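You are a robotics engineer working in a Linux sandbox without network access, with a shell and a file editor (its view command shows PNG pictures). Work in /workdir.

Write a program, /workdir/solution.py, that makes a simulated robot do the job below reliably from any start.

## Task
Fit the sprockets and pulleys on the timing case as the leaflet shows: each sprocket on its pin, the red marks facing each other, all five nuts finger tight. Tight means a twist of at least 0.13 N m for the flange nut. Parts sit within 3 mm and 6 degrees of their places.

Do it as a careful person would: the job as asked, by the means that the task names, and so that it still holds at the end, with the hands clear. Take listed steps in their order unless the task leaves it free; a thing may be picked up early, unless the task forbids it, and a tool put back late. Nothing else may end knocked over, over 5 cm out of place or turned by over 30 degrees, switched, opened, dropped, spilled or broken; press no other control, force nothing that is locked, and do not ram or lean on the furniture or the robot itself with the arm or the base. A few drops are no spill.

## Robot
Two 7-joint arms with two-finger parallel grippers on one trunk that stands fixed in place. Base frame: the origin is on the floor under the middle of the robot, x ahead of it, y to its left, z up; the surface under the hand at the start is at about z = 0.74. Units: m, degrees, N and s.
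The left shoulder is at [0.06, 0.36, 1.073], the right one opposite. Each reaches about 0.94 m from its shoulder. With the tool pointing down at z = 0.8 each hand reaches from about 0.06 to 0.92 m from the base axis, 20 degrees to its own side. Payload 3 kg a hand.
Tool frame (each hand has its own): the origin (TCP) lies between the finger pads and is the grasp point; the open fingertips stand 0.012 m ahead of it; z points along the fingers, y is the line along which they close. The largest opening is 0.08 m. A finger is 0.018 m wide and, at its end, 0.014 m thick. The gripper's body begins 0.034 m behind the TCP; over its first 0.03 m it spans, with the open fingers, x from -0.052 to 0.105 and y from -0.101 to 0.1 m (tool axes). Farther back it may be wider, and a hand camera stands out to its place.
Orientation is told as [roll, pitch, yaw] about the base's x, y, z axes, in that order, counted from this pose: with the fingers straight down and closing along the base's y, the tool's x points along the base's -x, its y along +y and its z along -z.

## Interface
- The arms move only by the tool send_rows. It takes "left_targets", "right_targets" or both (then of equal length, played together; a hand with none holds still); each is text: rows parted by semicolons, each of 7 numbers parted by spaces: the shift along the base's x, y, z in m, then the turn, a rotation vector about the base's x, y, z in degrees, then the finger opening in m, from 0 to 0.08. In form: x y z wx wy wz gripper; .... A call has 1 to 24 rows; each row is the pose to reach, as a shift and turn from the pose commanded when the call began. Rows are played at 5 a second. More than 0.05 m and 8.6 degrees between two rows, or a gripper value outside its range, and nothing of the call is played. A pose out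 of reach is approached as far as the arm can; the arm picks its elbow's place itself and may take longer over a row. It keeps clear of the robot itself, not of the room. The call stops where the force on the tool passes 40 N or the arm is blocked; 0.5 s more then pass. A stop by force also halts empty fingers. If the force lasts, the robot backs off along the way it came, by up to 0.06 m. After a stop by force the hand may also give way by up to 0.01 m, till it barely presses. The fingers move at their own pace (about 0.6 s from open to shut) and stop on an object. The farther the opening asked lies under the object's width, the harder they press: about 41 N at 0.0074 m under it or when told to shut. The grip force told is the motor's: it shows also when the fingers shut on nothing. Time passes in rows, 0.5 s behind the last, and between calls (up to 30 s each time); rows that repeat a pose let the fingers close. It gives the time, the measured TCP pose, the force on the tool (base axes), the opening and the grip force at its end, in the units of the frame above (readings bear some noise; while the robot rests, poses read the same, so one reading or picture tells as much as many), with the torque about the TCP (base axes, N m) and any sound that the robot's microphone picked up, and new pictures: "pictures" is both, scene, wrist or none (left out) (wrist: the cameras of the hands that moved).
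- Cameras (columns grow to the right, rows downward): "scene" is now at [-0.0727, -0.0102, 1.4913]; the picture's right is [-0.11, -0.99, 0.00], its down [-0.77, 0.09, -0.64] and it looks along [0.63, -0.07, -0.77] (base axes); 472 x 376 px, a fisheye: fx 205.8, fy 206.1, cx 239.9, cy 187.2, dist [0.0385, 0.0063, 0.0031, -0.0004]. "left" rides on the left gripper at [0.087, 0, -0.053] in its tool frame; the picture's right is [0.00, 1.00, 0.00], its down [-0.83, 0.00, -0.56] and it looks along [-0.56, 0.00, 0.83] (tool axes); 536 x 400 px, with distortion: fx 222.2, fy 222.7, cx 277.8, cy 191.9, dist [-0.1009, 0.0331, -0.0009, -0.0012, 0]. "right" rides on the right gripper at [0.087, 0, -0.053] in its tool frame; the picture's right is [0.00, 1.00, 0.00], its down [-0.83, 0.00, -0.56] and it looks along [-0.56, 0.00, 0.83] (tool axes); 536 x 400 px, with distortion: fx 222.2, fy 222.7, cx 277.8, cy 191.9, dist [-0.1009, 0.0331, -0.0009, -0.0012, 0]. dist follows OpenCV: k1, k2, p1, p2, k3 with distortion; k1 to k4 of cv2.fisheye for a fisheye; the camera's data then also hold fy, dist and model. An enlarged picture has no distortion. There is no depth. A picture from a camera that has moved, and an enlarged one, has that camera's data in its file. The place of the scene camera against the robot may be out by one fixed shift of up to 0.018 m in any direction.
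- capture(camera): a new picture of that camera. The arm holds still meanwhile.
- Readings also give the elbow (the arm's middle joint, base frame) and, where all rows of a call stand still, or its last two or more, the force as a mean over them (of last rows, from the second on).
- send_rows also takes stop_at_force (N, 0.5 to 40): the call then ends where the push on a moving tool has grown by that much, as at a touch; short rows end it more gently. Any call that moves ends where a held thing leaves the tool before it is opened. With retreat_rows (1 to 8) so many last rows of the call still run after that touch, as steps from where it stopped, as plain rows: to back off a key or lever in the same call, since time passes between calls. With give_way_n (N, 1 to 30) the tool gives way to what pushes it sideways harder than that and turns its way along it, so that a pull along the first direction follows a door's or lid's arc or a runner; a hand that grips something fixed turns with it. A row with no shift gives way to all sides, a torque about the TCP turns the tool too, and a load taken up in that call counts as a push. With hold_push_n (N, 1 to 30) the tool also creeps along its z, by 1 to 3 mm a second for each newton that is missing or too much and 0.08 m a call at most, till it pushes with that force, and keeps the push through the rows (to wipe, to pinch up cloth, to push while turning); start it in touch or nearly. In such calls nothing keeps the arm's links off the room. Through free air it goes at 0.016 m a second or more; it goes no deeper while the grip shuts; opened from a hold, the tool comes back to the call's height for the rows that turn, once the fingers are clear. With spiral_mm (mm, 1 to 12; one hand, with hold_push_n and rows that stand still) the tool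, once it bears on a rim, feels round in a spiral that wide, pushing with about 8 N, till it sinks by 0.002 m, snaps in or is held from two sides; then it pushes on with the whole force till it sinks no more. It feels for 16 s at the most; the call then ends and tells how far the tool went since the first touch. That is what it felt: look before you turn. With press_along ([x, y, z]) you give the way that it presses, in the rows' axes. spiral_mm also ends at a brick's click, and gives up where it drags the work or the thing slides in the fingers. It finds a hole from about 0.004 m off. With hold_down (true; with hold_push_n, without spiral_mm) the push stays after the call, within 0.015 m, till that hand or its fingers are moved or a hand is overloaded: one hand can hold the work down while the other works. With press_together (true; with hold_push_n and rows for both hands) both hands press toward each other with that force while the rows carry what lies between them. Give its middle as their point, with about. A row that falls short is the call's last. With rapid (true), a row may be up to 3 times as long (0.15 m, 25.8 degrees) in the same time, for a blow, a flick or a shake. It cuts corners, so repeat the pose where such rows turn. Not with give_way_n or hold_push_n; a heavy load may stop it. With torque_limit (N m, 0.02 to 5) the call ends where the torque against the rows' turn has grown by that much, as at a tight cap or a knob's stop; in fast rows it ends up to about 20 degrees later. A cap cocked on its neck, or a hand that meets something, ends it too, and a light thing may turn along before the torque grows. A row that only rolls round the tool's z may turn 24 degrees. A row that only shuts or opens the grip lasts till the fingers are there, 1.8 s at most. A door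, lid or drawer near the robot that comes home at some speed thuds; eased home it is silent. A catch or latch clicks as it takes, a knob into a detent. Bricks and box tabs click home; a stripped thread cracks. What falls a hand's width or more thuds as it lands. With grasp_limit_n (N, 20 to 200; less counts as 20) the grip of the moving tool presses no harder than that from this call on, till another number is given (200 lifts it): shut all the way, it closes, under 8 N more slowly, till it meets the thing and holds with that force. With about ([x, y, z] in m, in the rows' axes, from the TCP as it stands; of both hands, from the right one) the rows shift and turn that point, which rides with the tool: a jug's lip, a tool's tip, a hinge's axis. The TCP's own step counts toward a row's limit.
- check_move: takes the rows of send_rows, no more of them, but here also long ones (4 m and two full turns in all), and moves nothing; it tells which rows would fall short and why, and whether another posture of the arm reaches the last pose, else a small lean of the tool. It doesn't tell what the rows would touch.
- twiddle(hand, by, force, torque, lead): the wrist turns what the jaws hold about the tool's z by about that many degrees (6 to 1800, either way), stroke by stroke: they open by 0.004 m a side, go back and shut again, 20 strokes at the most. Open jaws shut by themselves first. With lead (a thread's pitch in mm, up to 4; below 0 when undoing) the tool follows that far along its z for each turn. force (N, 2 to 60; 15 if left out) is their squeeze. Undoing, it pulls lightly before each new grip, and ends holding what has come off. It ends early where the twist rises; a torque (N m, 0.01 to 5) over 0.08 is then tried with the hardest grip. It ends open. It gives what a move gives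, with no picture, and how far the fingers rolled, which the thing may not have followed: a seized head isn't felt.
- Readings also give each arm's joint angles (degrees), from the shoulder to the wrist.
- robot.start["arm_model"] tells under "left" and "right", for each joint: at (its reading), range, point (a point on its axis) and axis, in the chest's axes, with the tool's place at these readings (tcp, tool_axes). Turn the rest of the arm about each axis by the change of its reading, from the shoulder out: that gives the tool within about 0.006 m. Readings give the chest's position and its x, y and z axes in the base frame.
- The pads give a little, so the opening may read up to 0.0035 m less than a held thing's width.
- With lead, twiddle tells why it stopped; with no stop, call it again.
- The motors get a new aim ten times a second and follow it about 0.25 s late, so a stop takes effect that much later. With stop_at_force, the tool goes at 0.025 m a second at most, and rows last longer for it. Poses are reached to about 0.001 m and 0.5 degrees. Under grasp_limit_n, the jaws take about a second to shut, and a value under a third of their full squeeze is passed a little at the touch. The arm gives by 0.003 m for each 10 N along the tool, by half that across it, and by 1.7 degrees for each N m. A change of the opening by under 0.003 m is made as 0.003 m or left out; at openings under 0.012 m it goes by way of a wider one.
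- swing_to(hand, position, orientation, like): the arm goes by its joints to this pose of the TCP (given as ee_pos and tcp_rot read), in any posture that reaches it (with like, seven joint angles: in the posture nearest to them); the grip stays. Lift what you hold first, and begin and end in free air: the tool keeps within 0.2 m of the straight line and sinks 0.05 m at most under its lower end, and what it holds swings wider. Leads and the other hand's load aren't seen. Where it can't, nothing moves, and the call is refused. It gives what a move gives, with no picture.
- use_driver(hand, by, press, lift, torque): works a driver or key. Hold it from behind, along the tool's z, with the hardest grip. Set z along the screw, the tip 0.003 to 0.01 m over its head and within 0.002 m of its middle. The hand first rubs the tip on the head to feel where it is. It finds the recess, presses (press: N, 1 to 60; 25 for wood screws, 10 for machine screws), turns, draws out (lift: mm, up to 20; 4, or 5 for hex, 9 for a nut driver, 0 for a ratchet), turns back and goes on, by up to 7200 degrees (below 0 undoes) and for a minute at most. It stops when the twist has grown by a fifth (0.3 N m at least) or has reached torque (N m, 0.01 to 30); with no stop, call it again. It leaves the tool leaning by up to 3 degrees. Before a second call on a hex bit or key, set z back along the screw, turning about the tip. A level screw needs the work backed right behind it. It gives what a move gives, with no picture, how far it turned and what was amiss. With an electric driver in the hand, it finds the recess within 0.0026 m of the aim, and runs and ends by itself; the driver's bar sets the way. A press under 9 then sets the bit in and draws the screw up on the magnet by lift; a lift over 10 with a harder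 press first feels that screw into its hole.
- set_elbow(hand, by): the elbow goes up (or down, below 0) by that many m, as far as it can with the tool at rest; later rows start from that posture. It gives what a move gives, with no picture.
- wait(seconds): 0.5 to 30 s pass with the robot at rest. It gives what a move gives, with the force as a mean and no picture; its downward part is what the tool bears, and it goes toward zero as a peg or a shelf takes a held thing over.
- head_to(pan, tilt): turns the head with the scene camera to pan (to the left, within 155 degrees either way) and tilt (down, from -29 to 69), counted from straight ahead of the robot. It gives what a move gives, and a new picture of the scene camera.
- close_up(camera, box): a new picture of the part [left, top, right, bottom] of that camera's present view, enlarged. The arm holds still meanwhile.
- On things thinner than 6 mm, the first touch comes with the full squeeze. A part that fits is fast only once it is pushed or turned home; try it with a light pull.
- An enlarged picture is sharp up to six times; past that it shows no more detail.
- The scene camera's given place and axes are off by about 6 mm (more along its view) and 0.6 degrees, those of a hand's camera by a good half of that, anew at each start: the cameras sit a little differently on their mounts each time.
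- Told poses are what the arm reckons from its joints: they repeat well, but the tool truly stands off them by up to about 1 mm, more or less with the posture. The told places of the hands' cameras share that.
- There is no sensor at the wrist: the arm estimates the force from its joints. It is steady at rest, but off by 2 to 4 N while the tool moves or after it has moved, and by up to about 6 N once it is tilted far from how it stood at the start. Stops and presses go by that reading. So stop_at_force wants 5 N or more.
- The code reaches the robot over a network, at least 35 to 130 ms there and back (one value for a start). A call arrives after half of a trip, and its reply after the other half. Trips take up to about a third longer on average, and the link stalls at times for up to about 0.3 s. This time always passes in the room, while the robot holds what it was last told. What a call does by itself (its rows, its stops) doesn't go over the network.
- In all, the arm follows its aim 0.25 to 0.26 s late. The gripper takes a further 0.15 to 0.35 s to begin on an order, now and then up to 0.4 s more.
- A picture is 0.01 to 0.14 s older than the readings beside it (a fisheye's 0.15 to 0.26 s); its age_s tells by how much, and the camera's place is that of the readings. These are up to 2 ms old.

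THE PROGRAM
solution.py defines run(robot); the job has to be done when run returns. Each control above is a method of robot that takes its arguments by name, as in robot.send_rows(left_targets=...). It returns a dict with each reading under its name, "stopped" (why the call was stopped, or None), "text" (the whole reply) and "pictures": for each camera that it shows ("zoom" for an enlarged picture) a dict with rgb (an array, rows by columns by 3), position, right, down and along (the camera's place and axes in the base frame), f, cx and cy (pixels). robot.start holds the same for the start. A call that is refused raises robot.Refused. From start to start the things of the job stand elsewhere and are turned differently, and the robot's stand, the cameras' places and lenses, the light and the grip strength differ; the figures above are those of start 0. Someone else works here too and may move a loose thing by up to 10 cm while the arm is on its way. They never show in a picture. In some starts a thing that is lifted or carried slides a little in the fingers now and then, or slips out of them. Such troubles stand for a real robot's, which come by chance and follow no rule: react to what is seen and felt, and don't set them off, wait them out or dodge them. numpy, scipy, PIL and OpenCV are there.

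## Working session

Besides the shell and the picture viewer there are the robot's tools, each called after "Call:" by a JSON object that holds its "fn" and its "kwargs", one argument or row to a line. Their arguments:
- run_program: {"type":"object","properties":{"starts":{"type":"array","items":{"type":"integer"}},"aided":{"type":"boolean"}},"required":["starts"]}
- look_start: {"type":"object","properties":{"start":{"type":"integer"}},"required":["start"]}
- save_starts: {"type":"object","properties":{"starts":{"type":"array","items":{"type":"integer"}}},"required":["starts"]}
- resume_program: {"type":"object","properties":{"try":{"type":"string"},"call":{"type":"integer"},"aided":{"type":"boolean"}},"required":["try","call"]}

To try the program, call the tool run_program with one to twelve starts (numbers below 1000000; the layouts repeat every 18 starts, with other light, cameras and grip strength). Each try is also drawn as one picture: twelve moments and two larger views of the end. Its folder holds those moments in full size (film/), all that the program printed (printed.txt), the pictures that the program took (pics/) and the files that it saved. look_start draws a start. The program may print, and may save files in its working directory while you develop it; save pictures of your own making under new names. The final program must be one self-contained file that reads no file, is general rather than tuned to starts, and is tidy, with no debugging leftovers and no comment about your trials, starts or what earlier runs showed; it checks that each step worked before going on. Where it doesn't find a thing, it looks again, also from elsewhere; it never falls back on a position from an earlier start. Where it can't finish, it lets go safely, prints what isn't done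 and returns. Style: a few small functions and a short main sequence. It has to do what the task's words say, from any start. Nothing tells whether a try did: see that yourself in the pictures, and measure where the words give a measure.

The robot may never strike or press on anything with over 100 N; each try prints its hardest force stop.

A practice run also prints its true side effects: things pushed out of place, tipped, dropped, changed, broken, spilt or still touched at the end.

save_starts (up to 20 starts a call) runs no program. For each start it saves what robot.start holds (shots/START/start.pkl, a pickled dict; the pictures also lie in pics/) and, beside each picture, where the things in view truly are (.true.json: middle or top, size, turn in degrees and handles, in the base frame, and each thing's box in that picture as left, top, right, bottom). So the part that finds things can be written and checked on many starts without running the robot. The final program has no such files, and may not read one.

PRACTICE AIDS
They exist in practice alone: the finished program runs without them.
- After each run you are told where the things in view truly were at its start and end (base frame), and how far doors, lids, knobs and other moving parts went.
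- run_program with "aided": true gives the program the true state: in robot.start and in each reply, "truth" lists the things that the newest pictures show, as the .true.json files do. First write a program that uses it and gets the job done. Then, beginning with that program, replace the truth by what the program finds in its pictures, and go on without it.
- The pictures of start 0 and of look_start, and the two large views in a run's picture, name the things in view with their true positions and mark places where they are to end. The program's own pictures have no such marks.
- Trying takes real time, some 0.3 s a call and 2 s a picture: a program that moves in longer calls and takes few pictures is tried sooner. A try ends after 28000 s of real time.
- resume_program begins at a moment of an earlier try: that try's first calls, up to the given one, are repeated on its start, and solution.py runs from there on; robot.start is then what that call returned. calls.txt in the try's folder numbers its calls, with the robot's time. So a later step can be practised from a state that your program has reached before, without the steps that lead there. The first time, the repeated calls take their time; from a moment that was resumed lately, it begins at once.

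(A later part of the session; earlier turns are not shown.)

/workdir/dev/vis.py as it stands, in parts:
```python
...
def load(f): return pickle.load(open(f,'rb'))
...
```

```bash
cd /workdir; python3 - <<'EOF'
import pickle,numpy as np
np.set_printoptions(precision=3,suppress=True,linewidth=200)
s=pickle.load(open('shots/0/start.pkl','rb'))
for side in ('left','right'):
    m=s['arm_model'][side]
    for k in m: print(side,k,np.array(m[k]).tolist())
EOF
grep "out of reach" runs/016_start*/log.txt | sed 's/  */ /g' | cut -c1-420 | head -12
```

```text
left at [6.4, -6.25, 27.28, 128.12, 3.39, 57.43, 31.72]
left range [[-164.0, 164.0], [-99.0, 99.0], [-164.0, 164.0], [6.0, 174.0], [-164.0, 164.0], [-33.0, 179.0], [-209.0, 119.0]]
left point [[0.06, 0.36, 0.0], [0.06, 0.36, 0.0], [0.0258, 0.3638, 0.3141], [0.0941, 0.3181, 0.3221], [0.4046, 0.1205, 0.1851], [0.4046, 0.1205, 0.1851], [0.4795, 0.0742, 0.0782]]
left axis [[0.0, 0.0, -1.0], [0.1115, 0.9938, 0.0], [0.1081, -0.0121, -0.9941], [0.5518, 0.8325, 0.0499], [-0.7173, 0.4433, 0.5376], [0.5257, 0.8507, 0.0], [-0.0007, 0.0005, 1.0]]
left slides [False, False, False, False, False, False, False]
left tcp [0.4796, 0.0741, -0.0218]
left tool_axes [[-1.0, -0.0001, -0.0007], [-0.0001, 1.0, -0.0005], [0.0007, -0.0005, -1.0]]
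right at [-6.16, -20.21, 0.58, 148.53, 0.22, 51.76, -5.79]
right range [[-164.0, 164.0], [-99.0, 99.0], [-164.0, 164.0], [6.0, 174.0], [-164.0, 164.0], [-33.0, 179.0], [-209.0, 119.0]]
right point [[0.06, -0.36, 0.0], [0.06, -0.36, 0.0], [-0.0486, -0.3483, 0.2965], [0.0285, -0.3558, 0.325], [0.3792, -0.3909, 0.1517], [0.3792, -0.3909, 0.1517], [0.4666, -0.3997, 0.0446]]
right axis [[0.0, 0.0, 1.0], [0.1073, 0.9942, 0.0], [-0.3435, 0.0371, 0.9384], [0.0979, 0.9952, -0.0035], [0.7806, -0.079, -0.62], [0.1002, 0.995, -0.0005], [-0.0014, -0.0003, -1.0]]
right slides [False, False, False, False, False, False, False]
right tcp [0.4665, -0.3998, -0.0554]
right tool_axes [[-1.0, -0.0006, 0.0014], [-0.0006, 1.0, -0.0003], [-0.0014, -0.0003, -1.0]]
runs/016_start12/log.txt: 389.9 499 c229 send r 4 [444.4 -5.2 809.2] [-0.1, -35.9, 40.0] F [-1.9, -1.6, -2.6] g55.5 ['right hand out of reach, approached as far as the arm can: row 3 (row 3: joint 6 at its end (1 is at the shoulder); short by 0.005 m and 0.0 degrees)']
runs/016_start12/log.txt: 390.7 500 c230 send r 2 [444.8 -3.5 806.2] [-0.2, -35.9, 40.1] F [-0.4, -1.6, -2.2] g55.5 ['right hand out of reach, approached as far as the arm can: row 1 (row 1: joint 6 at its end (1 is at the shoulder); short by 0.01 m and 0.0 degrees)']
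runs/016_start12/log.txt: 391.5 502 c231 send r 1 [445.1 -3.5 802.8] [-0.1, -35.1, 40.0] F [0.4, -1.5, -1.4] g55.5 ['right hand out of reach, approached as far as the arm can: row 1 (row 1: joint 6 at its end (1 is at the shoulder); short by 0.02 m and 0.0 degrees)']
runs/016_start12/log.txt: 397.6 511 c236 send r 4 [445.3 -5.7 814.2] [0.2, -36.2, 42.4] F [-0.5, -1.6, -1.3] g55.5 ['right hand out of reach, approached as far as the arm can: row 3 (row 3: joint 6 at its end (1 is at the shoulder); short by 0.009 m and 0.0 degrees)']
runs/016_start12/log.txt: 398.5 512 c237 send r 2 [444.5 -4. 809.4] [-0.2, -35.8, 42.6] F [-1.0, -2.5, -1.9] g55.5 ['right hand out of reach, approached as far as the arm can: row 1 (row 1: joint 6 at its end (1 is at the shoulder); short by 0.011 m and 0.0 degrees)']
runs/016_start12/log.txt: 399.3 513 c238 send r 2 [445.9 -4.4 806. ] [-0.2, -35.8, 42.5] F [-1.4, -1.9, -1.9] g55.5 ['right hand out of reach, approached as far as the arm can: row 1 (row 1: joint 6 at its end (1 is at the shoulder); short by 0.01 m and 0.0 degrees)']
```

```bash
cd /workdir; ls; ls dev; wc -l dev/main.py; sed -n 1,420p dev/main.py
```

```text
__pycache__
dev
pics
runs
shots
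solution.py
start0
base0.py
base1.py
build.sh
col.py
det.py
det2.py
det3.py
hooks.py
leaf.py
m1.py
m2.py
m3.py
m4.py
m5.py
main.py
metro.py
mont.py
mos.py
off1.py
off2.py
ov.py
redo.py
short.py
t1.py
tr.sh
truth.py
vis.py
1013 dev/main.py
"""Fit the pins, sprockets, washers, guide, pulleys and nuts on the timing case.

Lengths are in mm and angles in degrees. A pose is [x, y, z, yaw, tilt]: a part's pose is that of
the middle of its underside, a hand's that of its TCP (tilt 0: fingers straight down).
"""
from collections import namedtuple
from contextlib import suppress
from functools import cached_property
from itertools import product

import cv2
import numpy as np
from scipy.optimize import least_squares
from scipy.spatial.transform import Rotation

# ------------------------------------------------------------------ the parts and their places

# A turned body: profile is [(radius, height), ...]; a hollow one is cut out of those before it.
Solid = namedtuple('Solid', 'profile x y hollow hexagon drawn', defaults=(0, 0, False, False, True))
# grip: width between the pads. tips: heights of the fingertips over the underside, the usual one first.
# key: the solid that shows how the part is turned. look: its rings seen from above, at the height level.
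Kind = namedtuple('Kind', 'name radius height grip tips solids key level look')
Seat = namedtuple('Seat', 'kind where pose entry')
Part = namedtuple('Part', 'kind pose')


def bore(radius, height, chamfer, x=0):
    wide = radius + chamfer
    return Solid([(radius, 0), (radius, height - chamfer), (wide, height)], x, hollow=True)


def disc(radius, bottom, top, chamfer):
    return Solid([(radius, bottom), (radius, top - chamfer), (radius - chamfer, top)])


def pulley(name, colour):
    solids = [disc(28, 1.5, 24.5, 0.6), Solid([(19, 23.3), (19, 24.5)], hollow=True), disc(12, 0, 26, 0.5),
              bore(7.2, 26, 1)]
    look = [(colour, 13, 18, .6), ('round', 11.4, 12.6, .2), ('round', 18.4, 19.6, .2), (colour, 22, 27, -.6)]
    return Kind(name, 28, 26, 56, (12,), solids, None, 24, look)


PIN = Kind('drive pin', 4, 24, 8, (13.5, 9), [Solid([(4, 1.5), (4, 22.5), (3, 24)])], None, 9,
           [('speck', 0, 5, 1.3), ('wood', 5, 12, -1.5)])
CAM = Kind('cam sprocket', 52, 30, 46, (15.5,),
           [Solid([(50, 0), (50, 21.5)], drawn=False), Solid([(45.3, 13), (45.3, 21.5)], hollow=True),
            disc(23, 13, 30, 0.6), bore(7.2, 30, 0.5), bore(4.35, 30, 0, x=16)], -1, 21.5,
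           [('round', 44.7, 45.9, .5), ('edge', 48, 52, .35), ('grey', 0, 45, .2), ('edge', 56, 60, -.3)])
WASHER = Kind('sprocket washer', 18, 5, 36, (-1,), [disc(18, 0.5, 5, 0.6), bore(5.4, 5, 0.8)], None, 19,
              [('round', 17, 18.5, .6), ('round', 5, 6.5, .25), ('grey', 8, 16, .2), ('edge', 9, 15, -.4),
               ('light', 8, 16, -.2)])
CRANK = Kind('crank sprocket', 26, 26, 52, (12,),
             [Solid([(24.5, 0), (24.5, 26)], drawn=False), bore(7.2, 26, 0.5), bore(3.3, 26, 0, x=15.5)], -1, 26,
             [('round', 6.6, 7.8, .3), ('edge', 23, 26, .45), ('grey', 9, 22, .2), ('edge', 10, 20, -.3),
              ('light', 0, 6, -.15), ('light', 10, 20, .15)])
GUIDE = Kind('belt guide', 28, 4, 56, (-1,), [disc(28, 0.5, 4, 0.6), bore(5.4, 4, 0.9)], None, 18,
             [('gold', 8, 26, .6), ('round', 27, 28.5, .4)])
TENSIONER = pulley('tensioner pulley', 'blue')
IDLER = pulley('idler pulley', 'orange')
NUT = Kind('flange nut', 11, 13, 17, (4.5,),
           [Solid([(11, 0), (11, 2.4)]), Solid([(8, 2.4), (8, 12.6)], hexagon=True), bore(5.2, 12.6, 0.6)], 1, 9,
           [('gold', 6, 10, 1), ('gold', 15, 19, -1)])
KINDS = (CAM, IDLER, TENSIONER, GUIDE, WASHER, CRANK, NUT, PIN)

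# The case's frame: on the table between the two cam studs, with y pointing away from the crank.
PLATE, RIM, HUB, REST = 16, 20, 28, 14
Stud = namedtuple('Stud', 'name x y hub shank tip rim')
FAR, NEAR, CRANK_STUD, TENSIONER_STUD, IDLER_STUD = STUDS = (
    Stud('far cam', 57, 0, 24, 55, 73, 60), Stud('near cam', -57, 0, 24, 55, 73, 60),
    Stud('crank', 0, -225, 22, 51, 68, 42), Stud('tensioner', -66, -117, 14, 51, 64, 38),
    Stud('idler', 66, -130, 14, 51, 64, 38))
BOLTS = ((0, 74), (0, -282), (126, -81), (-128, -81))
CASE = [solid._replace(x=s.x, y=s.y) for s in STUDS for solid in (
    disc(s.hub, PLATE, HUB, 0.6),
    Solid([(7, HUB), (7, s.shank), (4.9, s.shank + 3), (4.9, s.tip - 1.8), (4, s.tip)]))]
CASE += [Solid([(4.15, PLATE), (4.15, HUB - 0.6), (4.75, HUB)], x, hollow=True) for x in (41, -41)]


def on_stud(kind, stud, height, yaw=0):
    return Seat(kind, stud.name, (stud.x, stud.y, height, yaw, 0), stud.tip)


SEATS = (Seat(PIN, FAR.name, (41, 0, PLATE, 0, 0), HUB), Seat(PIN, NEAR.name, (-41, 0, PLATE, 180, 0), HUB),
         on_stud(CAM, FAR, HUB, 180), on_stud(CAM, NEAR, HUB, 0),
         on_stud(WASHER, FAR, 58), on_stud(WASHER, NEAR, 58),
         on_stud(CRANK, CRANK_STUD, HUB, -90), on_stud(GUIDE, CRANK_STUD, 54),
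         on_stud(TENSIONER, TENSIONER_STUD, HUB), on_stud(IDLER, IDLER_STUD, HUB),
         on_stud(NUT, FAR, 63), on_stud(NUT, NEAR, 63), on_stud(NUT, CRANK_STUD, 58),
         on_stud(NUT, TENSIONER_STUD, 54), on_stud(NUT, IDLER_STUD, 54))

TABLE = 740                  # rough height of the table; the cameras measure it
TRAVEL, OVERVIEW = 872, 1090  # heights of the TCP that clear the studs, and everything
TALL, LEAFLET_LEAN = 275, 0.26
PITCH, TWIST = 1.5, 0.3      # the nuts' thread, and the torque in N m that they get


class Trouble(Exception):
    """A step did not go as planned."""


# ------------------------------------------------------------------ geometry

FINGERS_DOWN, NOTHING = np.diag([-1., 1, -1, 1]), np.zeros((0, 3))


def rigid(rotation, position):
    matrix = np.eye(4)
    matrix[:3, :3], matrix[:3, 3] = rotation, position
    return matrix


def frame(pose):
    return rigid(Rotation.from_euler('ZY', pose[3:5], degrees=True).as_matrix(), pose[:3])


def tool_frame(pose):
    return frame(pose) @ FINGERS_DOWN


def apply(matrix, points):
    return np.asarray(points, float) @ matrix[:3, :3].T + matrix[:3, 3]


def chain(pose, local):
    """The pose that is given as local in the level frame of pose."""
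    return np.r_[apply(frame([*pose[:4], 0]), local[:3]), pose[3] + local[3], local[4]]


def at_height(pose, z):
    return np.r_[pose[:2], z, pose[3:]]


def wrap(angle):
    return (angle + 180) % 360 - 180


def circle(x, y, radius, z, spacing=3):
    a = np.linspace(0, 2 * np.pi, max(8, int(6.3 * radius / spacing)), endpoint=False)
    return np.c_[x + radius * np.cos(a), y + radius * np.sin(a), np.full(len(a), z)]


def border(corners, spacing):
    """Points along a closed polygon."""
    return np.vstack([np.linspace(a, b, int(np.linalg.norm(b - a) / spacing) + 1, endpoint=False)
                      for a, b in zip(corners, np.roll(corners, -1, 0))])


def level(points, z):
    return np.c_[points, np.full(len(points), z)]


def hull(points):
    return cv2.convexHull(np.float32(points[:, :2]))[:, 0]


def depth_in(polygon, point):
    return cv2.pointPolygonTest(polygon, (float(point[0]), float(point[1])), True)


def swell(solid, angle):
    """How much farther than its profile a solid reaches in that direction."""
    return 1 / np.cos((angle + np.pi / 6) % (np.pi / 3) - np.pi / 6) if solid.hexagon else np.ones_like(angle)


def inside(solids, points):
    within = np.zeros(points.shape[:-1], bool)
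    for s in solids:
        radii, heights = np.transpose(s.profile)
        x, y, z, skin = points[..., 0] - s.x, points[..., 1] - s.y, points[..., 2], -0.1 if s.hollow else 0.1
        here = np.hypot(x, y) < np.interp(z, heights, radii) * swell(s, np.arctan2(y, x)) - 2 * skin
        here &= (z > heights[0] + skin) & (z < heights[-1] - skin)
        within = within & ~here if s.hollow else within | here
    return within


def outline(solids, eye):
    """Points and tangents along those edges of the solids that can be seen from eye."""
    lines = []
    for s in (s for s in solids if s.drawn):
        for radius, z in s.profile:
            a = np.linspace(0, 2 * np.pi, 6 * max(4, int(radius / 2)) + 1)
            r = radius * swell(s, a)
            lines.append(np.c_[s.x + r * np.cos(a), s.y + r * np.sin(a), np.full(len(a), z)])
        for (r0, z0), (r1, z1) in zip(s.profile, s.profile[1:]):
            if r0 == r1 and not s.hollow and not s.hexagon:
                bearing, away = np.arctan2(eye[1] - s.y, eye[0] - s.x), np.hypot(eye[1] - s.y, eye[0] - s.x)
                for a in bearing + np.arccos(min(1, r0 / away)) * np.array([-1, 1]):
                    x, y = s.x + r0 * np.cos(a), s.y + r0 * np.sin(a)
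                    lines.append(np.linspace((x, y, z0), (x, y, z1), int(z1 - z0) + 1))
    points = np.vstack([(line[1:] + line[:-1]) / 2 for line in lines])
    tangents = np.vstack([np.diff(line, axis=0) for line in lines])
    rays = (eye - points) / np.linalg.norm(eye - points, axis=1, keepdims=True)
    seen = ~inside(solids, points[:, None] + rays[:, None] * np.geomspace(0.3, 60, 30)[:, None]).any(1)
    return points[seen], tangents[seen]


# ------------------------------------------------------------------ pictures

CELL = 1.25                  # side of a pixel in the maps of the table
MAP_X, MAP_Y = np.arange(290, 1010, CELL), np.arange(-720, 660, CELL)


def ramp(value, zero, one):
    return np.clip((value - zero) / (one - zero), 0, 1).astype(np.float32)


def gradient(image, blur):
    image = cv2.GaussianBlur(16 * np.sqrt(image + 4), (0, 0), blur)
    return (cv2.Sobel(image, -1, 1, 0) + 1j * cv2.Sobel(image, -1, 0, 1)) / 8


def edge_field(slope):
    """Complex: the size (0 to 1) tells how clear an edge is, the angle is twice that of its normal."""
    energy = (slope * slope).mean(2)
    return (energy / (np.abs(energy) + 6)).astype(np.complex64)


def tint(image):
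    """Redness, blueness and brightness, as logarithms."""
    red, green, blue = cv2.split(np.log(cv2.GaussianBlur(image, (0, 0), 0.8) + 6))
    return np.dstack([red - green, blue - green, green])


def ring_mean(layer, inner, outer):
    """The mean over a ring about each cell of a map; of an edge field, how well it runs along the ring."""
    n = int(outer / CELL) + 1
    y, x = np.mgrid[-n:n + 1, -n:n + 1] * CELL
    ring = ramp(np.hypot(x, y) - inner, -.6, .6) * ramp(outer - np.hypot(x, y), -.6, .6)
    ring, twice = ring / ring.sum(), 2 * np.arctan2(y, x)
    if np.iscomplexobj(layer):
        return cv2.filter2D(layer.real, -1, ring * np.cos(twice)) + cv2.filter2D(layer.imag, -1, ring * np.sin(twice))
    return cv2.filter2D(layer, -1, ring)


def specks(light):
    """How much darker each cell is than the darkest 40 mm line through it."""
    lines = []
    for angle in np.radians(range(0, 180, 12)):
        x, y = np.round(16 * np.array([np.cos(angle), np.sin(angle)])).astype(int).tolist()
        stroke = cv2.line(np.zeros((33, 33), np.uint8), (16 - x, 16 - y), (16 + x, 16 + y), 1)
        lines.append(cv2.morphologyEx(light, cv2.MORPH_CLOSE, stroke))
    return np.min(lines, 0) - light


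def map_points(cells):
    """Base x and y of map cells that are given as (column, row)."""
    return np.reshape(cells, (-1, 2))[:, ::-1] * CELL + (MAP_X[0], MAP_Y[0])


def map_cells(points):
    return np.int32(np.round((points[..., :2] - (MAP_X[0], MAP_Y[0])) / CELL))[..., ::-1]


def peaks(score, floor):
    rows, columns = np.nonzero((score >= cv2.dilate(score, np.ones((15, 15), np.uint8))) & (score > floor))
    return sorted(zip(score[rows, columns], map(tuple, map_points(np.c_[columns, rows]))), reverse=True)


def told_camera(picture):
    axes = np.transpose([picture[axis] for axis in ('right', 'down', 'along')])
    return rigid(axes, 1000 * np.array(picture['position']))


class View:
    """An enlarged picture from a hand's camera, with the tool's place when it was taken."""

    def __init__(self, hand, picture):
        self.hand = hand
        self.image = np.asarray(picture['rgb'], np.float32)
        self.lens = np.array([[picture['f'], 0, picture['cx']], [0, picture['f'], picture['cy']], [0, 0, 1]])
        self.tool = told_camera(picture) @ np.linalg.inv(hand.told_mount)

    @property
    def camera(self):
        return self.tool @ self.hand.mount

    @cached_property
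    def slope(self):
        return gradient(self.image, 1)

    @cached_property
    def edges(self):
        field = edge_field(self.slope)
        return cv2.GaussianBlur(field.real, (0, 0), 1.2) + 1j * cv2.GaussianBlur(field.imag, (0, 0), 1.2)

    def pixels(self, model, points):
        """Where points show, for a model whose frame is given in the camera's."""
        rays = apply(model, points) @ self.lens.T
        return rays[:, :2] / np.maximum(rays[:, 2:], 1)

    def trace(self, solids, model):
        """A model's edge points within the picture, their pixels and their normals there."""
        points, tangents = outline(solids, np.linalg.inv(model)[:3, 3])
        at = self.pixels(model, points)
        along = self.pixels(model, points + 0.01 * tangents) - at
        normals = along[:, ::-1] * (-1, 1) / (np.linalg.norm(along, axis=1, keepdims=True) + 1e-12)
        shown = np.all((at > 3) & (at < np.subtract(self.image.shape[1::-1], 4)), axis=1)
        return points[shown], at[shown], normals[shown]

    def agreement(self, at, normals):
        """How well edges at these pixels (the last axis but one) match the picture's."""
        at = np.clip(np.round(at).astype(int), 0, np.subtract(self.image.shape[1::-1], 1))
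        return (self.edges[at[..., 1], at[..., 0]] * (normals[:, 0] - 1j * normals[:, 1]) ** 2).real.sum(-1)

    def match(self, solids, model, window, search):
        """Pair a model's edge points with the picture's edges, after a search that many mm across and up."""
        points, at, normals = self.trace(solids, model)
        if len(points) < 10:
            return points, at, normals, np.zeros(len(points))
        if search.any():
            spans = np.int32(search * self.lens[0, 0] / np.linalg.norm(apply(model, points.mean(0))) / 2)
            shifts = 2 * np.array(list(product(*(range(-span, span + 1) for span in spans))))
            telling = normals ** 2 @ (search > 0) > 0.25
            at = at + shifts[self.agreement(at[telling] + shifts[:, None], normals[telling]).argmax()]
        steps = np.arange(-window, window + 0.01, 0.25)
        across = np.float32(at[:, None] + normals[:, None] * steps[:, None])
        x, y = (cv2.remap(part.astype(np.float32), across[..., 0], across[..., 1], cv2.INTER_CUBIC)
                for part in (self.slope.real, self.slope.imag))
        nx, ny = normals.T[..., None, None]
        step = np.linalg.norm(x * nx + y * ny, axis=2) - np.linalg.norm(x * ny - y * nx, axis=2)
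        crest = np.zeros_like(step)
        crest[:, 1:-1] = np.maximum(step[:, 1:-1], 0) * (step[:, 1:-1] >= np.maximum(step[:, 2:], step[:, :-2]))
        best = (np.sqrt(crest) * np.exp(-(steps / window) ** 2)).argmax(1)
        strength = crest[np.arange(len(best)), best]
        return points, at + normals * steps[best, None], normals, (strength > 2.5) * np.sqrt(strength / (strength + 8))

    def from_above(self, z=TABLE):
        """The picture as a map of the plane at height z, and which cells of it are seen."""
        model = np.linalg.inv(self.camera) @ np.c_[[0, CELL, 0, 0], [CELL, 0, 0, 0], [MAP_X[0], MAP_Y[0], z, 1]]
        image, seen = (cv2.warpPerspective(layer, self.lens @ model[:3], (len(MAP_Y), len(MAP_X)),
                                           flags=cv2.INTER_LINEAR | cv2.WARP_INVERSE_MAP, borderMode=edge)
                       for layer, edge in ((self.image, cv2.BORDER_REPLICATE),
                                           (np.ones_like(self.image[..., 0]), cv2.BORDER_CONSTANT)))
        return image, seen > 0.99


class Chart:
    """A view laid flat on the table, as maps of edges and of colours; these are counted from the table's."""

    def __init__(self, view):
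        image, self.seen = view.from_above()
        self.eye = view.camera[:3, 3]
        red, blue, light = cv2.split(tint(image) - view.hand.table_tint)
        field = edge_field(gradient(image, 0.7))
        layers = dict(
            seen=np.float32(1), round=field, edge=np.abs(field), light=light, pale=light + 3 * red, speck=specks(light),
            gold=ramp(blue, -.3, -.5) * ramp(red, .6, .5), blue=ramp(blue, .18, .35), orange=ramp(red, .38, .55),
            wood=ramp(red, .18, .25), table=ramp(red, .14, .08) * ramp(abs(blue), .16, .1) * ramp(light, -1.1, -.8),
            grey=ramp(red, .02, .08) * ramp(red, .3, .22) * ramp(blue, -.03, .02) * ramp(blue, .25, .18))
        self.layers = {name: layer * self.seen for name, layer in layers.items()}

    def scale(self, z):
        """How much a plane at height z is enlarged about the spot under the camera."""
        return (self.eye[2] - TABLE) / (self.eye[2] - z)

    def ring(self, name, inner, outer, z):
        return ring_mean(self.layers[name], inner * self.scale(z), outer * self.scale(z))

    def lifted(self, xy, z):
        """The point at height z that shows at xy."""
        return self.eye + (np.r_[xy, TABLE] - self.eye) / self.scale(z)


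def align(views, solids, place, guess, doubt, search=(0, 0)):
    """Adjust guess until the solids' edges lie on those in the views.

    place(values, view) gives the model's frame in the camera's; doubt tells how far off each value
    may be (0: not at all). Returns the values and the share of the edges that were found.
    """
    guess, doubt = np.array(guess, float), np.array(doubt, float)
    values, free = guess.copy(), doubt > 0

    def misfit(trial):
        values[free] = trial
        gaps = np.concatenate([((view.pixels(place(values, view), points) - found) * normals).sum(1) * weight
                               for view, (points, found, normals, weight) in zip(views, pairs)])
        bounded = window / 3 * np.arctan(3 * gaps / window)
        return np.r_[bounded * np.sqrt(60 * len(views) / (len(gaps) + 1)), (values - guess)[free] / doubt[free]]

    for window, shift in ((6, 1), (5, 0.3), (3, 0), (2, 0), (1.5, 0)):
        pairs = [view.match(solids, place(values, view), window, shift * np.array(search)) for view in views]
        values[free] = least_squares(misfit, values[free], max_nfev=15).x
    found = np.concatenate([weight for *_, weight in pairs]) > 0
    return values, found.sum() / max(len(found), 20)


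def recognise(view, kind, place, guess, doubt, search):
    """Align a part whose fourth value, its turn about its own axis, is not known yet."""
    if kind.key is None:
        return align([view], kind.solids, place, guess, doubt, search)
    plain = [s for s in kind.solids if s is not kind.solids[kind.key]]
    values, _ = align([view], plain, place, guess, np.multiply(doubt, (1, 1, 1, 0, 1)), search)
    trials = [values + (0, 0, 0, turn, 0) for turn in range(-180, 180, 3)]
    best = max(trials, key=lambda v: view.agreement(*view.trace([kind.solids[kind.key]], place(v, view))[1:]))
    return align([view], kind.solids, place, best, doubt)


def standing(pose, view):
    return np.linalg.inv(view.camera) @ frame(pose)


def in_hand(grasp, view):
    return np.linalg.inv(grasp_frame(grasp) @ view.hand.mount)


# A grasp is the hand's pose against a part: [ahead, aside, up] in the hand's heading, then its turn and tilt.

def holding(pose, grasp):
    """The pose of a hand that has this grasp of a part at pose."""
    return chain(pose + np.array([0, 0, 0, grasp[3], 0]), np.r_[grasp[:3], 0, grasp[4]])


def grasp_frame(grasp):
    return tool_frame(holding(np.zeros(5), grasp))


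def finger_grasp(tips, tilt, offset):
    """The grasp with the lowest corner of the fingers tips over the underside, and well on the part's axis."""
    sin, cos = np.sin(np.radians(tilt)), np.cos(np.radians(tilt))
    inset = min(9, 1 + 2 * cos / (abs(sin) + 1e-9))
```

```bash
cd /workdir; sed -n 420,760p dev/main.py
```

```text
    inset = min(9, 1 + 2 * cos / (abs(sin) + 1e-9))
    return np.array([12 * sin - np.sign(tilt) * (9 * cos - inset) + offset, 0, tips + 12 * cos + 9 * abs(sin), 0, tilt])


# ------------------------------------------------------------------ the hands

def hand_boxes(opening):
    """The hand as boxes in the tool's frame, for y > 0: least and greatest x, y and z. Fingers first."""
    y = opening / 2
    return np.array([(-9, 9, y, y + 14.5, -5, 12), (-9.5, 9.5, y + 2, y + 21, -13, -5),
                     (-10.5, 10.5, y + 6, y + 27, -34, -13), (-26, 26, 0, 103, -130, -34),
                     (-52, -26, 0, 19, -82, -44), (78, 98, 0, 20, -66, -48), (26, 112, 0, 20, -95, -64),
                     (-75, 50, 0, 75, -280, -112)], float)


def clearance(pose, opening, obstacles):
    """The least distance, up to 20 mm, from a hand at pose to the obstacles' points."""
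    near = obstacles[np.hypot(*(obstacles[:, :2] - pose[:2]).T) < 140 + 4 * abs(pose[4])]
    points, boxes = apply(np.linalg.inv(tool_frame(pose)), near)[:, None], hand_boxes(opening)
    points[..., 1] = abs(points[..., 1])
    gaps = np.maximum(np.maximum(boxes[:, ::2] - points, points - boxes[:, 1::2]), 0)
    return np.sqrt((gaps ** 2).sum(2).min(initial=400))


def lowest_point(pose):
    """The height of the lowest corner of the hand, leaving out the fingers."""
    corners = [(x, 0, box[5]) for box in hand_boxes(0)[3:] for x in box[:2]]
    return apply(tool_frame(pose), corners)[:, 2].min()


class Hand:
    """One arm with its gripper and camera."""

    def __init__(self, robot, side):
        self.robot, self.side = robot, side
        model, self.picture = robot.start['arm_model'][side], robot.start['pictures'][side]
        self.shoulder = 1000 * np.add(robot.start['chest position'], model['point'][0])
        self.wrist_sense = np.sign(model['axis'][6][2])
        self.wrist_range = np.sort(self.wrist_sense * np.array(model['range'][6]))
        self.read(robot.start)
        self.aim, self.jaws = self.tool, 80
        self.mount = self.told_mount = np.linalg.inv(self.tool) @ told_camera(self.picture)
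        self.table_tint = self.case = self.load = None

    def read(self, reply):
        position, angles = 1000 * np.array(reply[self.side + '_ee_pos']), reply[self.side + '_tcp_rot']
        self.tool = rigid(Rotation.from_euler('xyz', angles, degrees=True).as_matrix(), position) @ FINGERS_DOWN
        wound = self.bearing(position) + self.wrist_sense * reply[self.side + '_joint angles'][6]
        self.pose = np.r_[position, wound + wrap(angles[2] - wound), angles[1]]
        self.opening, self.force = 1000 * reply[self.side + '_opening'], np.linalg.norm(reply[self.side + '_force'])
        return reply['stopped']

    def bearing(self, position):
        return np.degrees(np.arctan2(position[1] - self.shoulder[1], position[0] - self.shoulder[0]))

    def slack(self, pose):
        """How far inside the arm's reach a pose is; below 0 where the arm or the wrist can't take it."""
        x, y, z = apply(np.linalg.inv(tool_frame(pose)), self.shoulder)
        least, most = self.wrist_range + self.bearing(pose)
        return 714 - np.hypot(z + 207, np.hypot(x, y) - 88) if least + 20 < pose[3] < most - 20 else -1

    def play(self, poses, **options):
        """Send the hand through these poses. Returns why it stopped early, if it did."""
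        frames = [tool_frame(pose) for pose in poses]
        rows = [np.r_[(f[:3, 3] - self.aim[:3, 3]) / 1000,
                      Rotation.from_matrix(f[:3, :3] @ self.aim[:3, :3].T).as_rotvec(degrees=True), self.jaws / 1000]
                for f in frames]
        text = '; '.join(' '.join(f'{value:.5f}' for value in row) for row in rows)
        stopped = self.read(self.robot.send_rows(**{self.side + '_targets': text}, **options))
        lost_track = stopped or np.linalg.norm(self.pose[:3] - poses[-1][:3]) >= 3 or 'hold_push_n' in options
        self.aim = self.tool if lost_track else frames[-1]
        return stopped

    def move(self, goal, stride=40, rest=0, **options):
        """Go straight to goal and rest there for some rows. Returns why it stopped early, if it did."""
        way = goal - self.pose
        count = int(max(np.linalg.norm(way[:3]) / stride, np.hypot(*way[3:]) / 7.5)) + 1
        poses = [*np.linspace(self.pose, goal, count + 1)[1:]] + [goal] * rest
        for first in range(0, len(poses), 22):
            stopped = self.play(poses[first:first + 22], **options)
            if stopped:
                return stopped
        return None

    def go(self, goal, **options):
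        """A move through free air, which has to arrive."""
        for _ in range(3):
            stopped = self.move(goal, **options)
            if stopped or self.force > 14:
                raise Trouble(f'the {self.side} hand was stopped: {stopped or "it bears on something"}')
            if np.linalg.norm(self.pose[:3] - goal[:3]) < 3:
                return
        raise Trouble(f'the {self.side} hand does not reach')

    def settle(self, goal):
        """Go to goal, and trim away what the hand stays off it."""
        for _ in range(3):
            self.go(goal, rest=3)
            error = self.pose - goal
            self.aim = rigid(self.aim[:3, :3], (self.aim[:3, 3] + self.pose[:3]) / 2)
            if abs(error[3:]).max() > 0.6:
                self.aim[:3, :3] = self.tool[:3, :3]
            elif np.hypot(*error[:2]) < 0.5:
                break

    def set_jaws(self, opening):
        self.jaws, row = opening, f'0 0 0 0 0 0 {opening / 1000:.4f}'
        return self.read(self.robot.send_rows(**{self.side + '_targets': f'{row}; {row}'}))

    def look(self, point=None, radius=0):
        """A picture of what lies within radius of point; without one, of all that the fingers leave free."""
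        box = np.array([114, 0, 442, 245])
        if point is not None:
            x, y, z = apply(np.linalg.inv(self.tool @ self.mount), point)
            scale = self.picture['f'] / max(z, 30)
            shrink = 1 + self.picture['dist'][0] * min((x * x + y * y) / z ** 2, 1)
            size = np.array(self.picture['rgb'].shape[1::-1])
            half = np.minimum(np.array([1.34, 1]) * max(radius * scale, 40), size / 2)
            middle = (self.picture['cx'], self.picture['cy']) + np.array([x, y]) * scale * shrink
            middle = np.clip(middle, half, size - half)
            box = np.r_[middle - half, middle + half]
        reply = self.robot.close_up(camera=self.side, box=[int(edge) for edge in box])
        return View(self, reply['pictures']['zoom'])


# ------------------------------------------------------------------ what stands on the table

def find_case(views):
    """The case's rough pose, from the rings of its five hubs."""
    fields = [edge_field(gradient(image, 0.7)) * seen for image, seen in (v.from_above(TABLE + HUB) for v in views)]
    rings = {s.hub: np.max([ring_mean(field, s.hub - 1, s.hub + .3) for field in fields], 0) for s in STUDS}
    anchors = peaks(rings[FAR.hub], 0.1)[:12]
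    rings = {hub: cv2.dilate(ring, np.ones((7, 7), np.uint8)) for hub, ring in rings.items()}

    def score(pose):
        cells = map_cells(apply(frame(pose), [(s.x, s.y, 0) for s in STUDS]))
        cells = np.clip(cells, 0, (len(MAP_Y) - 1, len(MAP_X) - 1))
        return np.mean([rings[s.hub][row, column] for s, (column, row) in zip(STUDS, cells)])

    poses = [chain([*xy, TABLE, yaw], (-FAR.x, -FAR.y, 0, 0, 0)) for _, xy in anchors for yaw in range(-180, 180)]
    best = max(poses, key=score, default=None)
    return best if best is not None and score(best) > 0.6 else None


def regions(mask, least_area):
    """The convex outlines of a map's larger patches."""
    mask = cv2.morphologyEx(np.uint8(mask), cv2.MORPH_CLOSE, np.ones((5, 5), np.uint8))
    outlines = [hull(map_points(c)) for c in cv2.findContours(mask, cv2.RETR_EXTERNAL, cv2.CHAIN_APPROX_SIMPLE)[0]]
    return [polygon for polygon in outlines if cv2.contourArea(polygon) > least_area]


def footprint(polygon):
    """The rectangle that a thing covers whose straight front edge is that of the polygon."""
    points = level(border(polygon, 4), 0)
    turns = [frame([0, 0, 0, yaw, 0]) for yaw in np.arange(-20, 20, 0.25)]
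    depths = [(points @ turn[:3, :3])[:, 0] for turn in turns]
    turn = turns[np.argmax([np.exp((depth.min() - depth) / 4).sum() for depth in depths])]
    (front, right, _), (_, left, _) = (points @ turn[:3, :3]).min(0), (points @ turn[:3, :3]).max(0)
    return hull(apply(turn, list(product((front, front + 200), (right, left), (0,)))))


def column_points(x, y, radius, top):
    rings = [circle(x, y, r, top) for r in np.arange(radius, 0, -8)]
    return np.vstack(rings + [circle(x, y, radius, top - 8)])


RIM_POINTS = np.vstack([circle(s.x, s.y, s.rim, 0, spacing=8) for s in STUDS])


class Bench:
    """What is known of the case, the loose parts and the other things on the table."""

    def __init__(self):
        self.case, self.fitted, self.loose, self.misses = None, [], [], []
        self.top, self.tall, self.wood, self.walls = None, [], NOTHING, NOTHING

    @property
    def rim(self):
        return hull(apply(frame(self.case), RIM_POINTS))

    def floor(self, point):
        return self.case[2] + PLATE * (depth_in(self.rim, point) > 0)

    def columns(self, without=None):
        """All round things, as (x, y, radius, top)."""
        fixed = [(s.x, s.y, radius, top) for s in STUDS for radius, top in ((s.hub, HUB), (7, s.shank), (5, s.tip))]
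        fixed += [(x, y, radius, top) for x, y in BOLTS for radius, top in ((13, 7), (9, 14))]
        fixed = np.array(fixed, float)
        fixed[:, (0, 1, 3)] = apply(frame(self.case), fixed[:, (0, 1, 3)])
        columns = list(fixed)
        for kind, pose in [Part(s.kind, chain(self.case, s.pose)) for s in self.fitted] + self.loose:
            if without is None or np.hypot(*(pose - without.pose)[:2]) > 1e-6 or kind is not without.kind:
                tiers = ((52, 21.5), (23, 30)) if kind is CAM else ((kind.radius, kind.height),)
                columns += [(*pose[:2], radius, pose[2] + top) for radius, top in tiers]
        return columns

    def obstacles(self, without=None):
        """Points on everything that the hand must not touch, apart from the part without and its rest."""
        rim, wood = self.rim, self.wood
        if without is not None and without.kind.tips[0] < 0:
            wood = wood[np.hypot(*(wood[:, :2] - without.pose[:2]).T) > 65]
        plate = [(x, y, self.case[2] + PLATE) for x, y in product(*map(np.arange, rim.min(0), rim.max(0), (12, 12)))
                 if depth_in(rim, (x, y)) > 0]
        return np.vstack([self.walls, wood, plate, level(border(rim, 3), self.case[2] + RIM)]
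                         + [column_points(*column) for column in self.columns(without)])

    def map_furniture(self, charts):
        """Find the table top, the pale leaflet, the orange can and the low wooden rests."""
        seen = np.any([chart.seen for chart in charts], 0)
        table, pale, orange, wood = (np.min([np.where(c.seen, c.layers[name], 9) for c in charts], 0) * seen
                                     for name in ('table', 'pale', 'orange', 'wood'))
        self.top = max(regions(cv2.erode(table, np.ones((5, 5))) > 0.5, 0), key=cv2.contourArea)
        cv2.fillConvexPoly(pale, map_cells(self.rim), 0)
        cv2.polylines(pale, [map_cells(self.rim)], True, 0, 40)
        leaflets = [footprint(polygon) for polygon in regions(pale > 0.3, 16000) if 250 < np.ptp(polygon[:, 1]) < 520]
        cans = [hull(np.vstack([polygon, polygon + (80, 0)])) for polygon in regions(orange > 0.5, 2500)]
        self.tall = leaflets + cans
        self.walls = np.vstack([NOTHING] + [
            level(border(polygon, 8) + (lean * height, 0), self.case[2] + height)
            for polygons, lean in ((leaflets, LEAFLET_LEAN), (cans, 0))
            for polygon, height in product(polygons, range(0, TALL + 1, 11))])
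        self.wood = np.vstack([NOTHING] + [level(border(polygon, 3), self.case[2] + 16)
                                           for polygon in regions(wood > 0.5, 1500) if cv2.contourArea(polygon) < 16000])

    def sightings(self, chart, kind):
        """(score, point, eye) wherever a chart shows something like this kind of part."""
        z, reach = self.case[2] + kind.level, max(kind.radius + 3, 10)
        cv2.fillConvexPoly(chart.layers['table'], map_cells(self.rim), 1)
        score = sum(weight * chart.ring(name, inner, outer, z) for name, inner, outer, weight in kind.look)
        score *= ramp(chart.ring('table', reach + 2, reach + 16, z), .05, .25)
        score *= ramp(chart.ring('seen', 0, reach, z), .85, 1)
        for value, xy in peaks(score, 0.4):
            point = chart.lifted(xy, self.floor(chart.lifted(xy, z + PLATE)) + kind.level)
            misses = sum(k is kind and np.hypot(*(pose[:2] - point[:2])) < 12 for k, pose in self.misses)
            yield value - 0.25 * misses, point, chart.eye

    def doubt(self, point, eye):
        """How much speaks against a sighting: it is off the table, on a known thing or in its shadow."""
        x, y, radius, top = np.transpose(self.columns())
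        sight = point + np.linspace(-0.03, 0.25, 60)[:, None, None] * (eye - point)
        gap = (np.hypot(sight[..., 0] - x, sight[..., 1] - y) - radius)[sight[..., 2] < top].min(initial=99)
        barred = gap < 1 or depth_in(self.top, point) < 8 or any(depth_in(p, point) > -3 for p in self.tall)
        return 9 if barred else 0.45 * ramp(gap, 12, 6)

    def find_parts(self, charts):
        """Take the best sightings of each kind, as many as are still to be fitted; large parts first."""
        self.loose = []
        for kind in KINDS:
            wanted = sum(seat.kind is kind and seat not in self.fitted for seat in SEATS)
            sightings = [s for chart in charts for s in self.sightings(chart, kind)] if wanted else []
            for _ in range(wanted):
                rated = [(value - self.doubt(point, eye), tuple(point)) for value, point, eye in sightings
                         if all(np.hypot(*(point - p.pose[:3])[:2]) > 16 for p in self.loose)]
                value, point = max(rated, default=(0, None))
                if value > 0.35:
                    self.loose.append(Part(kind, np.r_[point[:2], self.heights(kind, point)[0], 0, 0]))

    def heights(self, kind, point):
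        """The heights at which a loose part may lie there, the likelier first."""
        floor = self.floor(point)
        return [floor + REST, floor] if kind.tips[0] < 0 and floor == self.case[2] else [floor]

    def free_spot(self, part):
        """A clear place on the table that both arms reach with ease."""
        obstacles = self.obstacles(part)
        spots = [np.array([x, y, self.case[2], 0, 0]) for x, y in product(range(390, 560, 15), range(-210, 211, 15))]
        return max(spots, key=lambda spot: min(np.hypot(*(obstacles[:, :2] - spot[:2]).T).min(), 95)
                   - 0.03 * abs(spot[1]) - 0.03 * abs(spot[0] - 470))


# ------------------------------------------------------------------ choosing a grasp

# take and put are the hand's yaws; seat is None where the part only goes to a better place on the table.
Plan = namedtuple('Plan', 'hand grasp opening take put seat')
TURNS = np.arange(-540, 541, 10)
AWKWARD_GRASPS = ((0, 0), (0, 4), (0, -4), (-12, 0), (-22, 0), (-30, 0), (-36, 0), (-36, -4), (22, 0), (35, 0), (46, 0))


def merits(hand, pose, grasp, opening, obstacles, floor):
    """How good each of the TURNS of a grasp is for a part at pose."""
    values = np.full(len(TURNS), -np.inf)
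    for i, turn in enumerate(TURNS):
        at = holding(pose, grasp + (0, 0, 0, turn, 0))
        slack = hand.slack(at)
        if slack > 0 and lowest_point(at) > floor + 3:
            room = clearance(at, opening, obstacles)
            if room > 0.7:
                values[i] = 2 * min(room, 5) + room / 10 + min(slack, 25) / 5 - abs(at[3] - hand.bearing(at)) / 50
    return values


def best_plan(bench, hands, part, goal, seat, grasps):
    """The best way to take a part with one of the grasps, and to put it at goal; None if there is none."""
    kind, obstacles, best, best_merit = part.kind, bench.obstacles(part), None, -np.inf
    for hand, (grasp, spare) in product(hands, grasps):
        take = merits(hand, part.pose, grasp, kind.grip + spare, obstacles, bench.case[2])
        if take.max() == -np.inf:
            continue
        put = merits(hand, goal + (0, 0, 3 * (kind.tips[0] < 0), 0, 0), grasp, kind.grip + 5, obstacles, bench.case[2])
        swing = abs(goal[3] + TURNS - part.pose[3] - TURNS[:, None])
        merit = take[:, None] + put - swing / 200 + spare / 2 - abs(grasp[4]) / 8
        if kind is NUT:
            merit += 4 * (TURNS[:, None] % 60 == 30)
        elif seat and kind is PIN:
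            merit[:, TURNS % 360 != 0] = -np.inf
        elif seat and kind.key:
            merit[(TURNS - TURNS[:, None]) % 360 != 0] = -np.inf
        i, j = np.unravel_index(merit.argmax(), merit.shape)
        if merit[i, j] > best_merit:
            best_merit = merit[i, j]
            best = Plan(hand, grasp + (0, 0, 0, TURNS[i], 0), kind.grip + spare, part.pose,
                        np.r_[goal[:3], goal[3] + TURNS[j] - TURNS[i], 0], seat)
    return best


def make_plan(bench, hands, part, seat):
    """Straight to the seat with an upright hand if that can be done, else to a free spot first."""
    kind = part.kind
    spares = (5,) if kind is GUIDE else (9, 4)
    upright = [(finger_grasp(kind.tips[0], 0, -3 * (kind is PIN)), spare) for spare in spares]
    plan = best_plan(bench, hands, part, chain(bench.case, seat.pose), seat, upright)
    others = [(finger_grasp(tips, tilt, offset), spare) for tips, spare in product(kind.tips, spares)
              for tilt, offset in AWKWARD_GRASPS]
    return plan or best_plan(bench, hands, part, bench.free_spot(part), None, others)


# ------------------------------------------------------------------ the work

class Fitter:
    """The two hands at the bench."""

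    def __init__(self, robot):
        self.robot, self.bench, self.surveys = robot, Bench(), 0
        self.hands = [Hand(robot, side) for side in ('left', 'right')]

    def travel(self, hand, goal, rest=0):
        """Rise, and go to a pose over the table; round the front of the tall things if they are in the way."""
        if hand.pose[2] < TRAVEL - 5:
            hand.go(at_height(hand.pose, TRAVEL), stride=25)
        walls, start = self.bench.walls, hand.pose
        room = [clearance(pose, 80, walls) for pose in np.linspace(start, goal, 30)]
```

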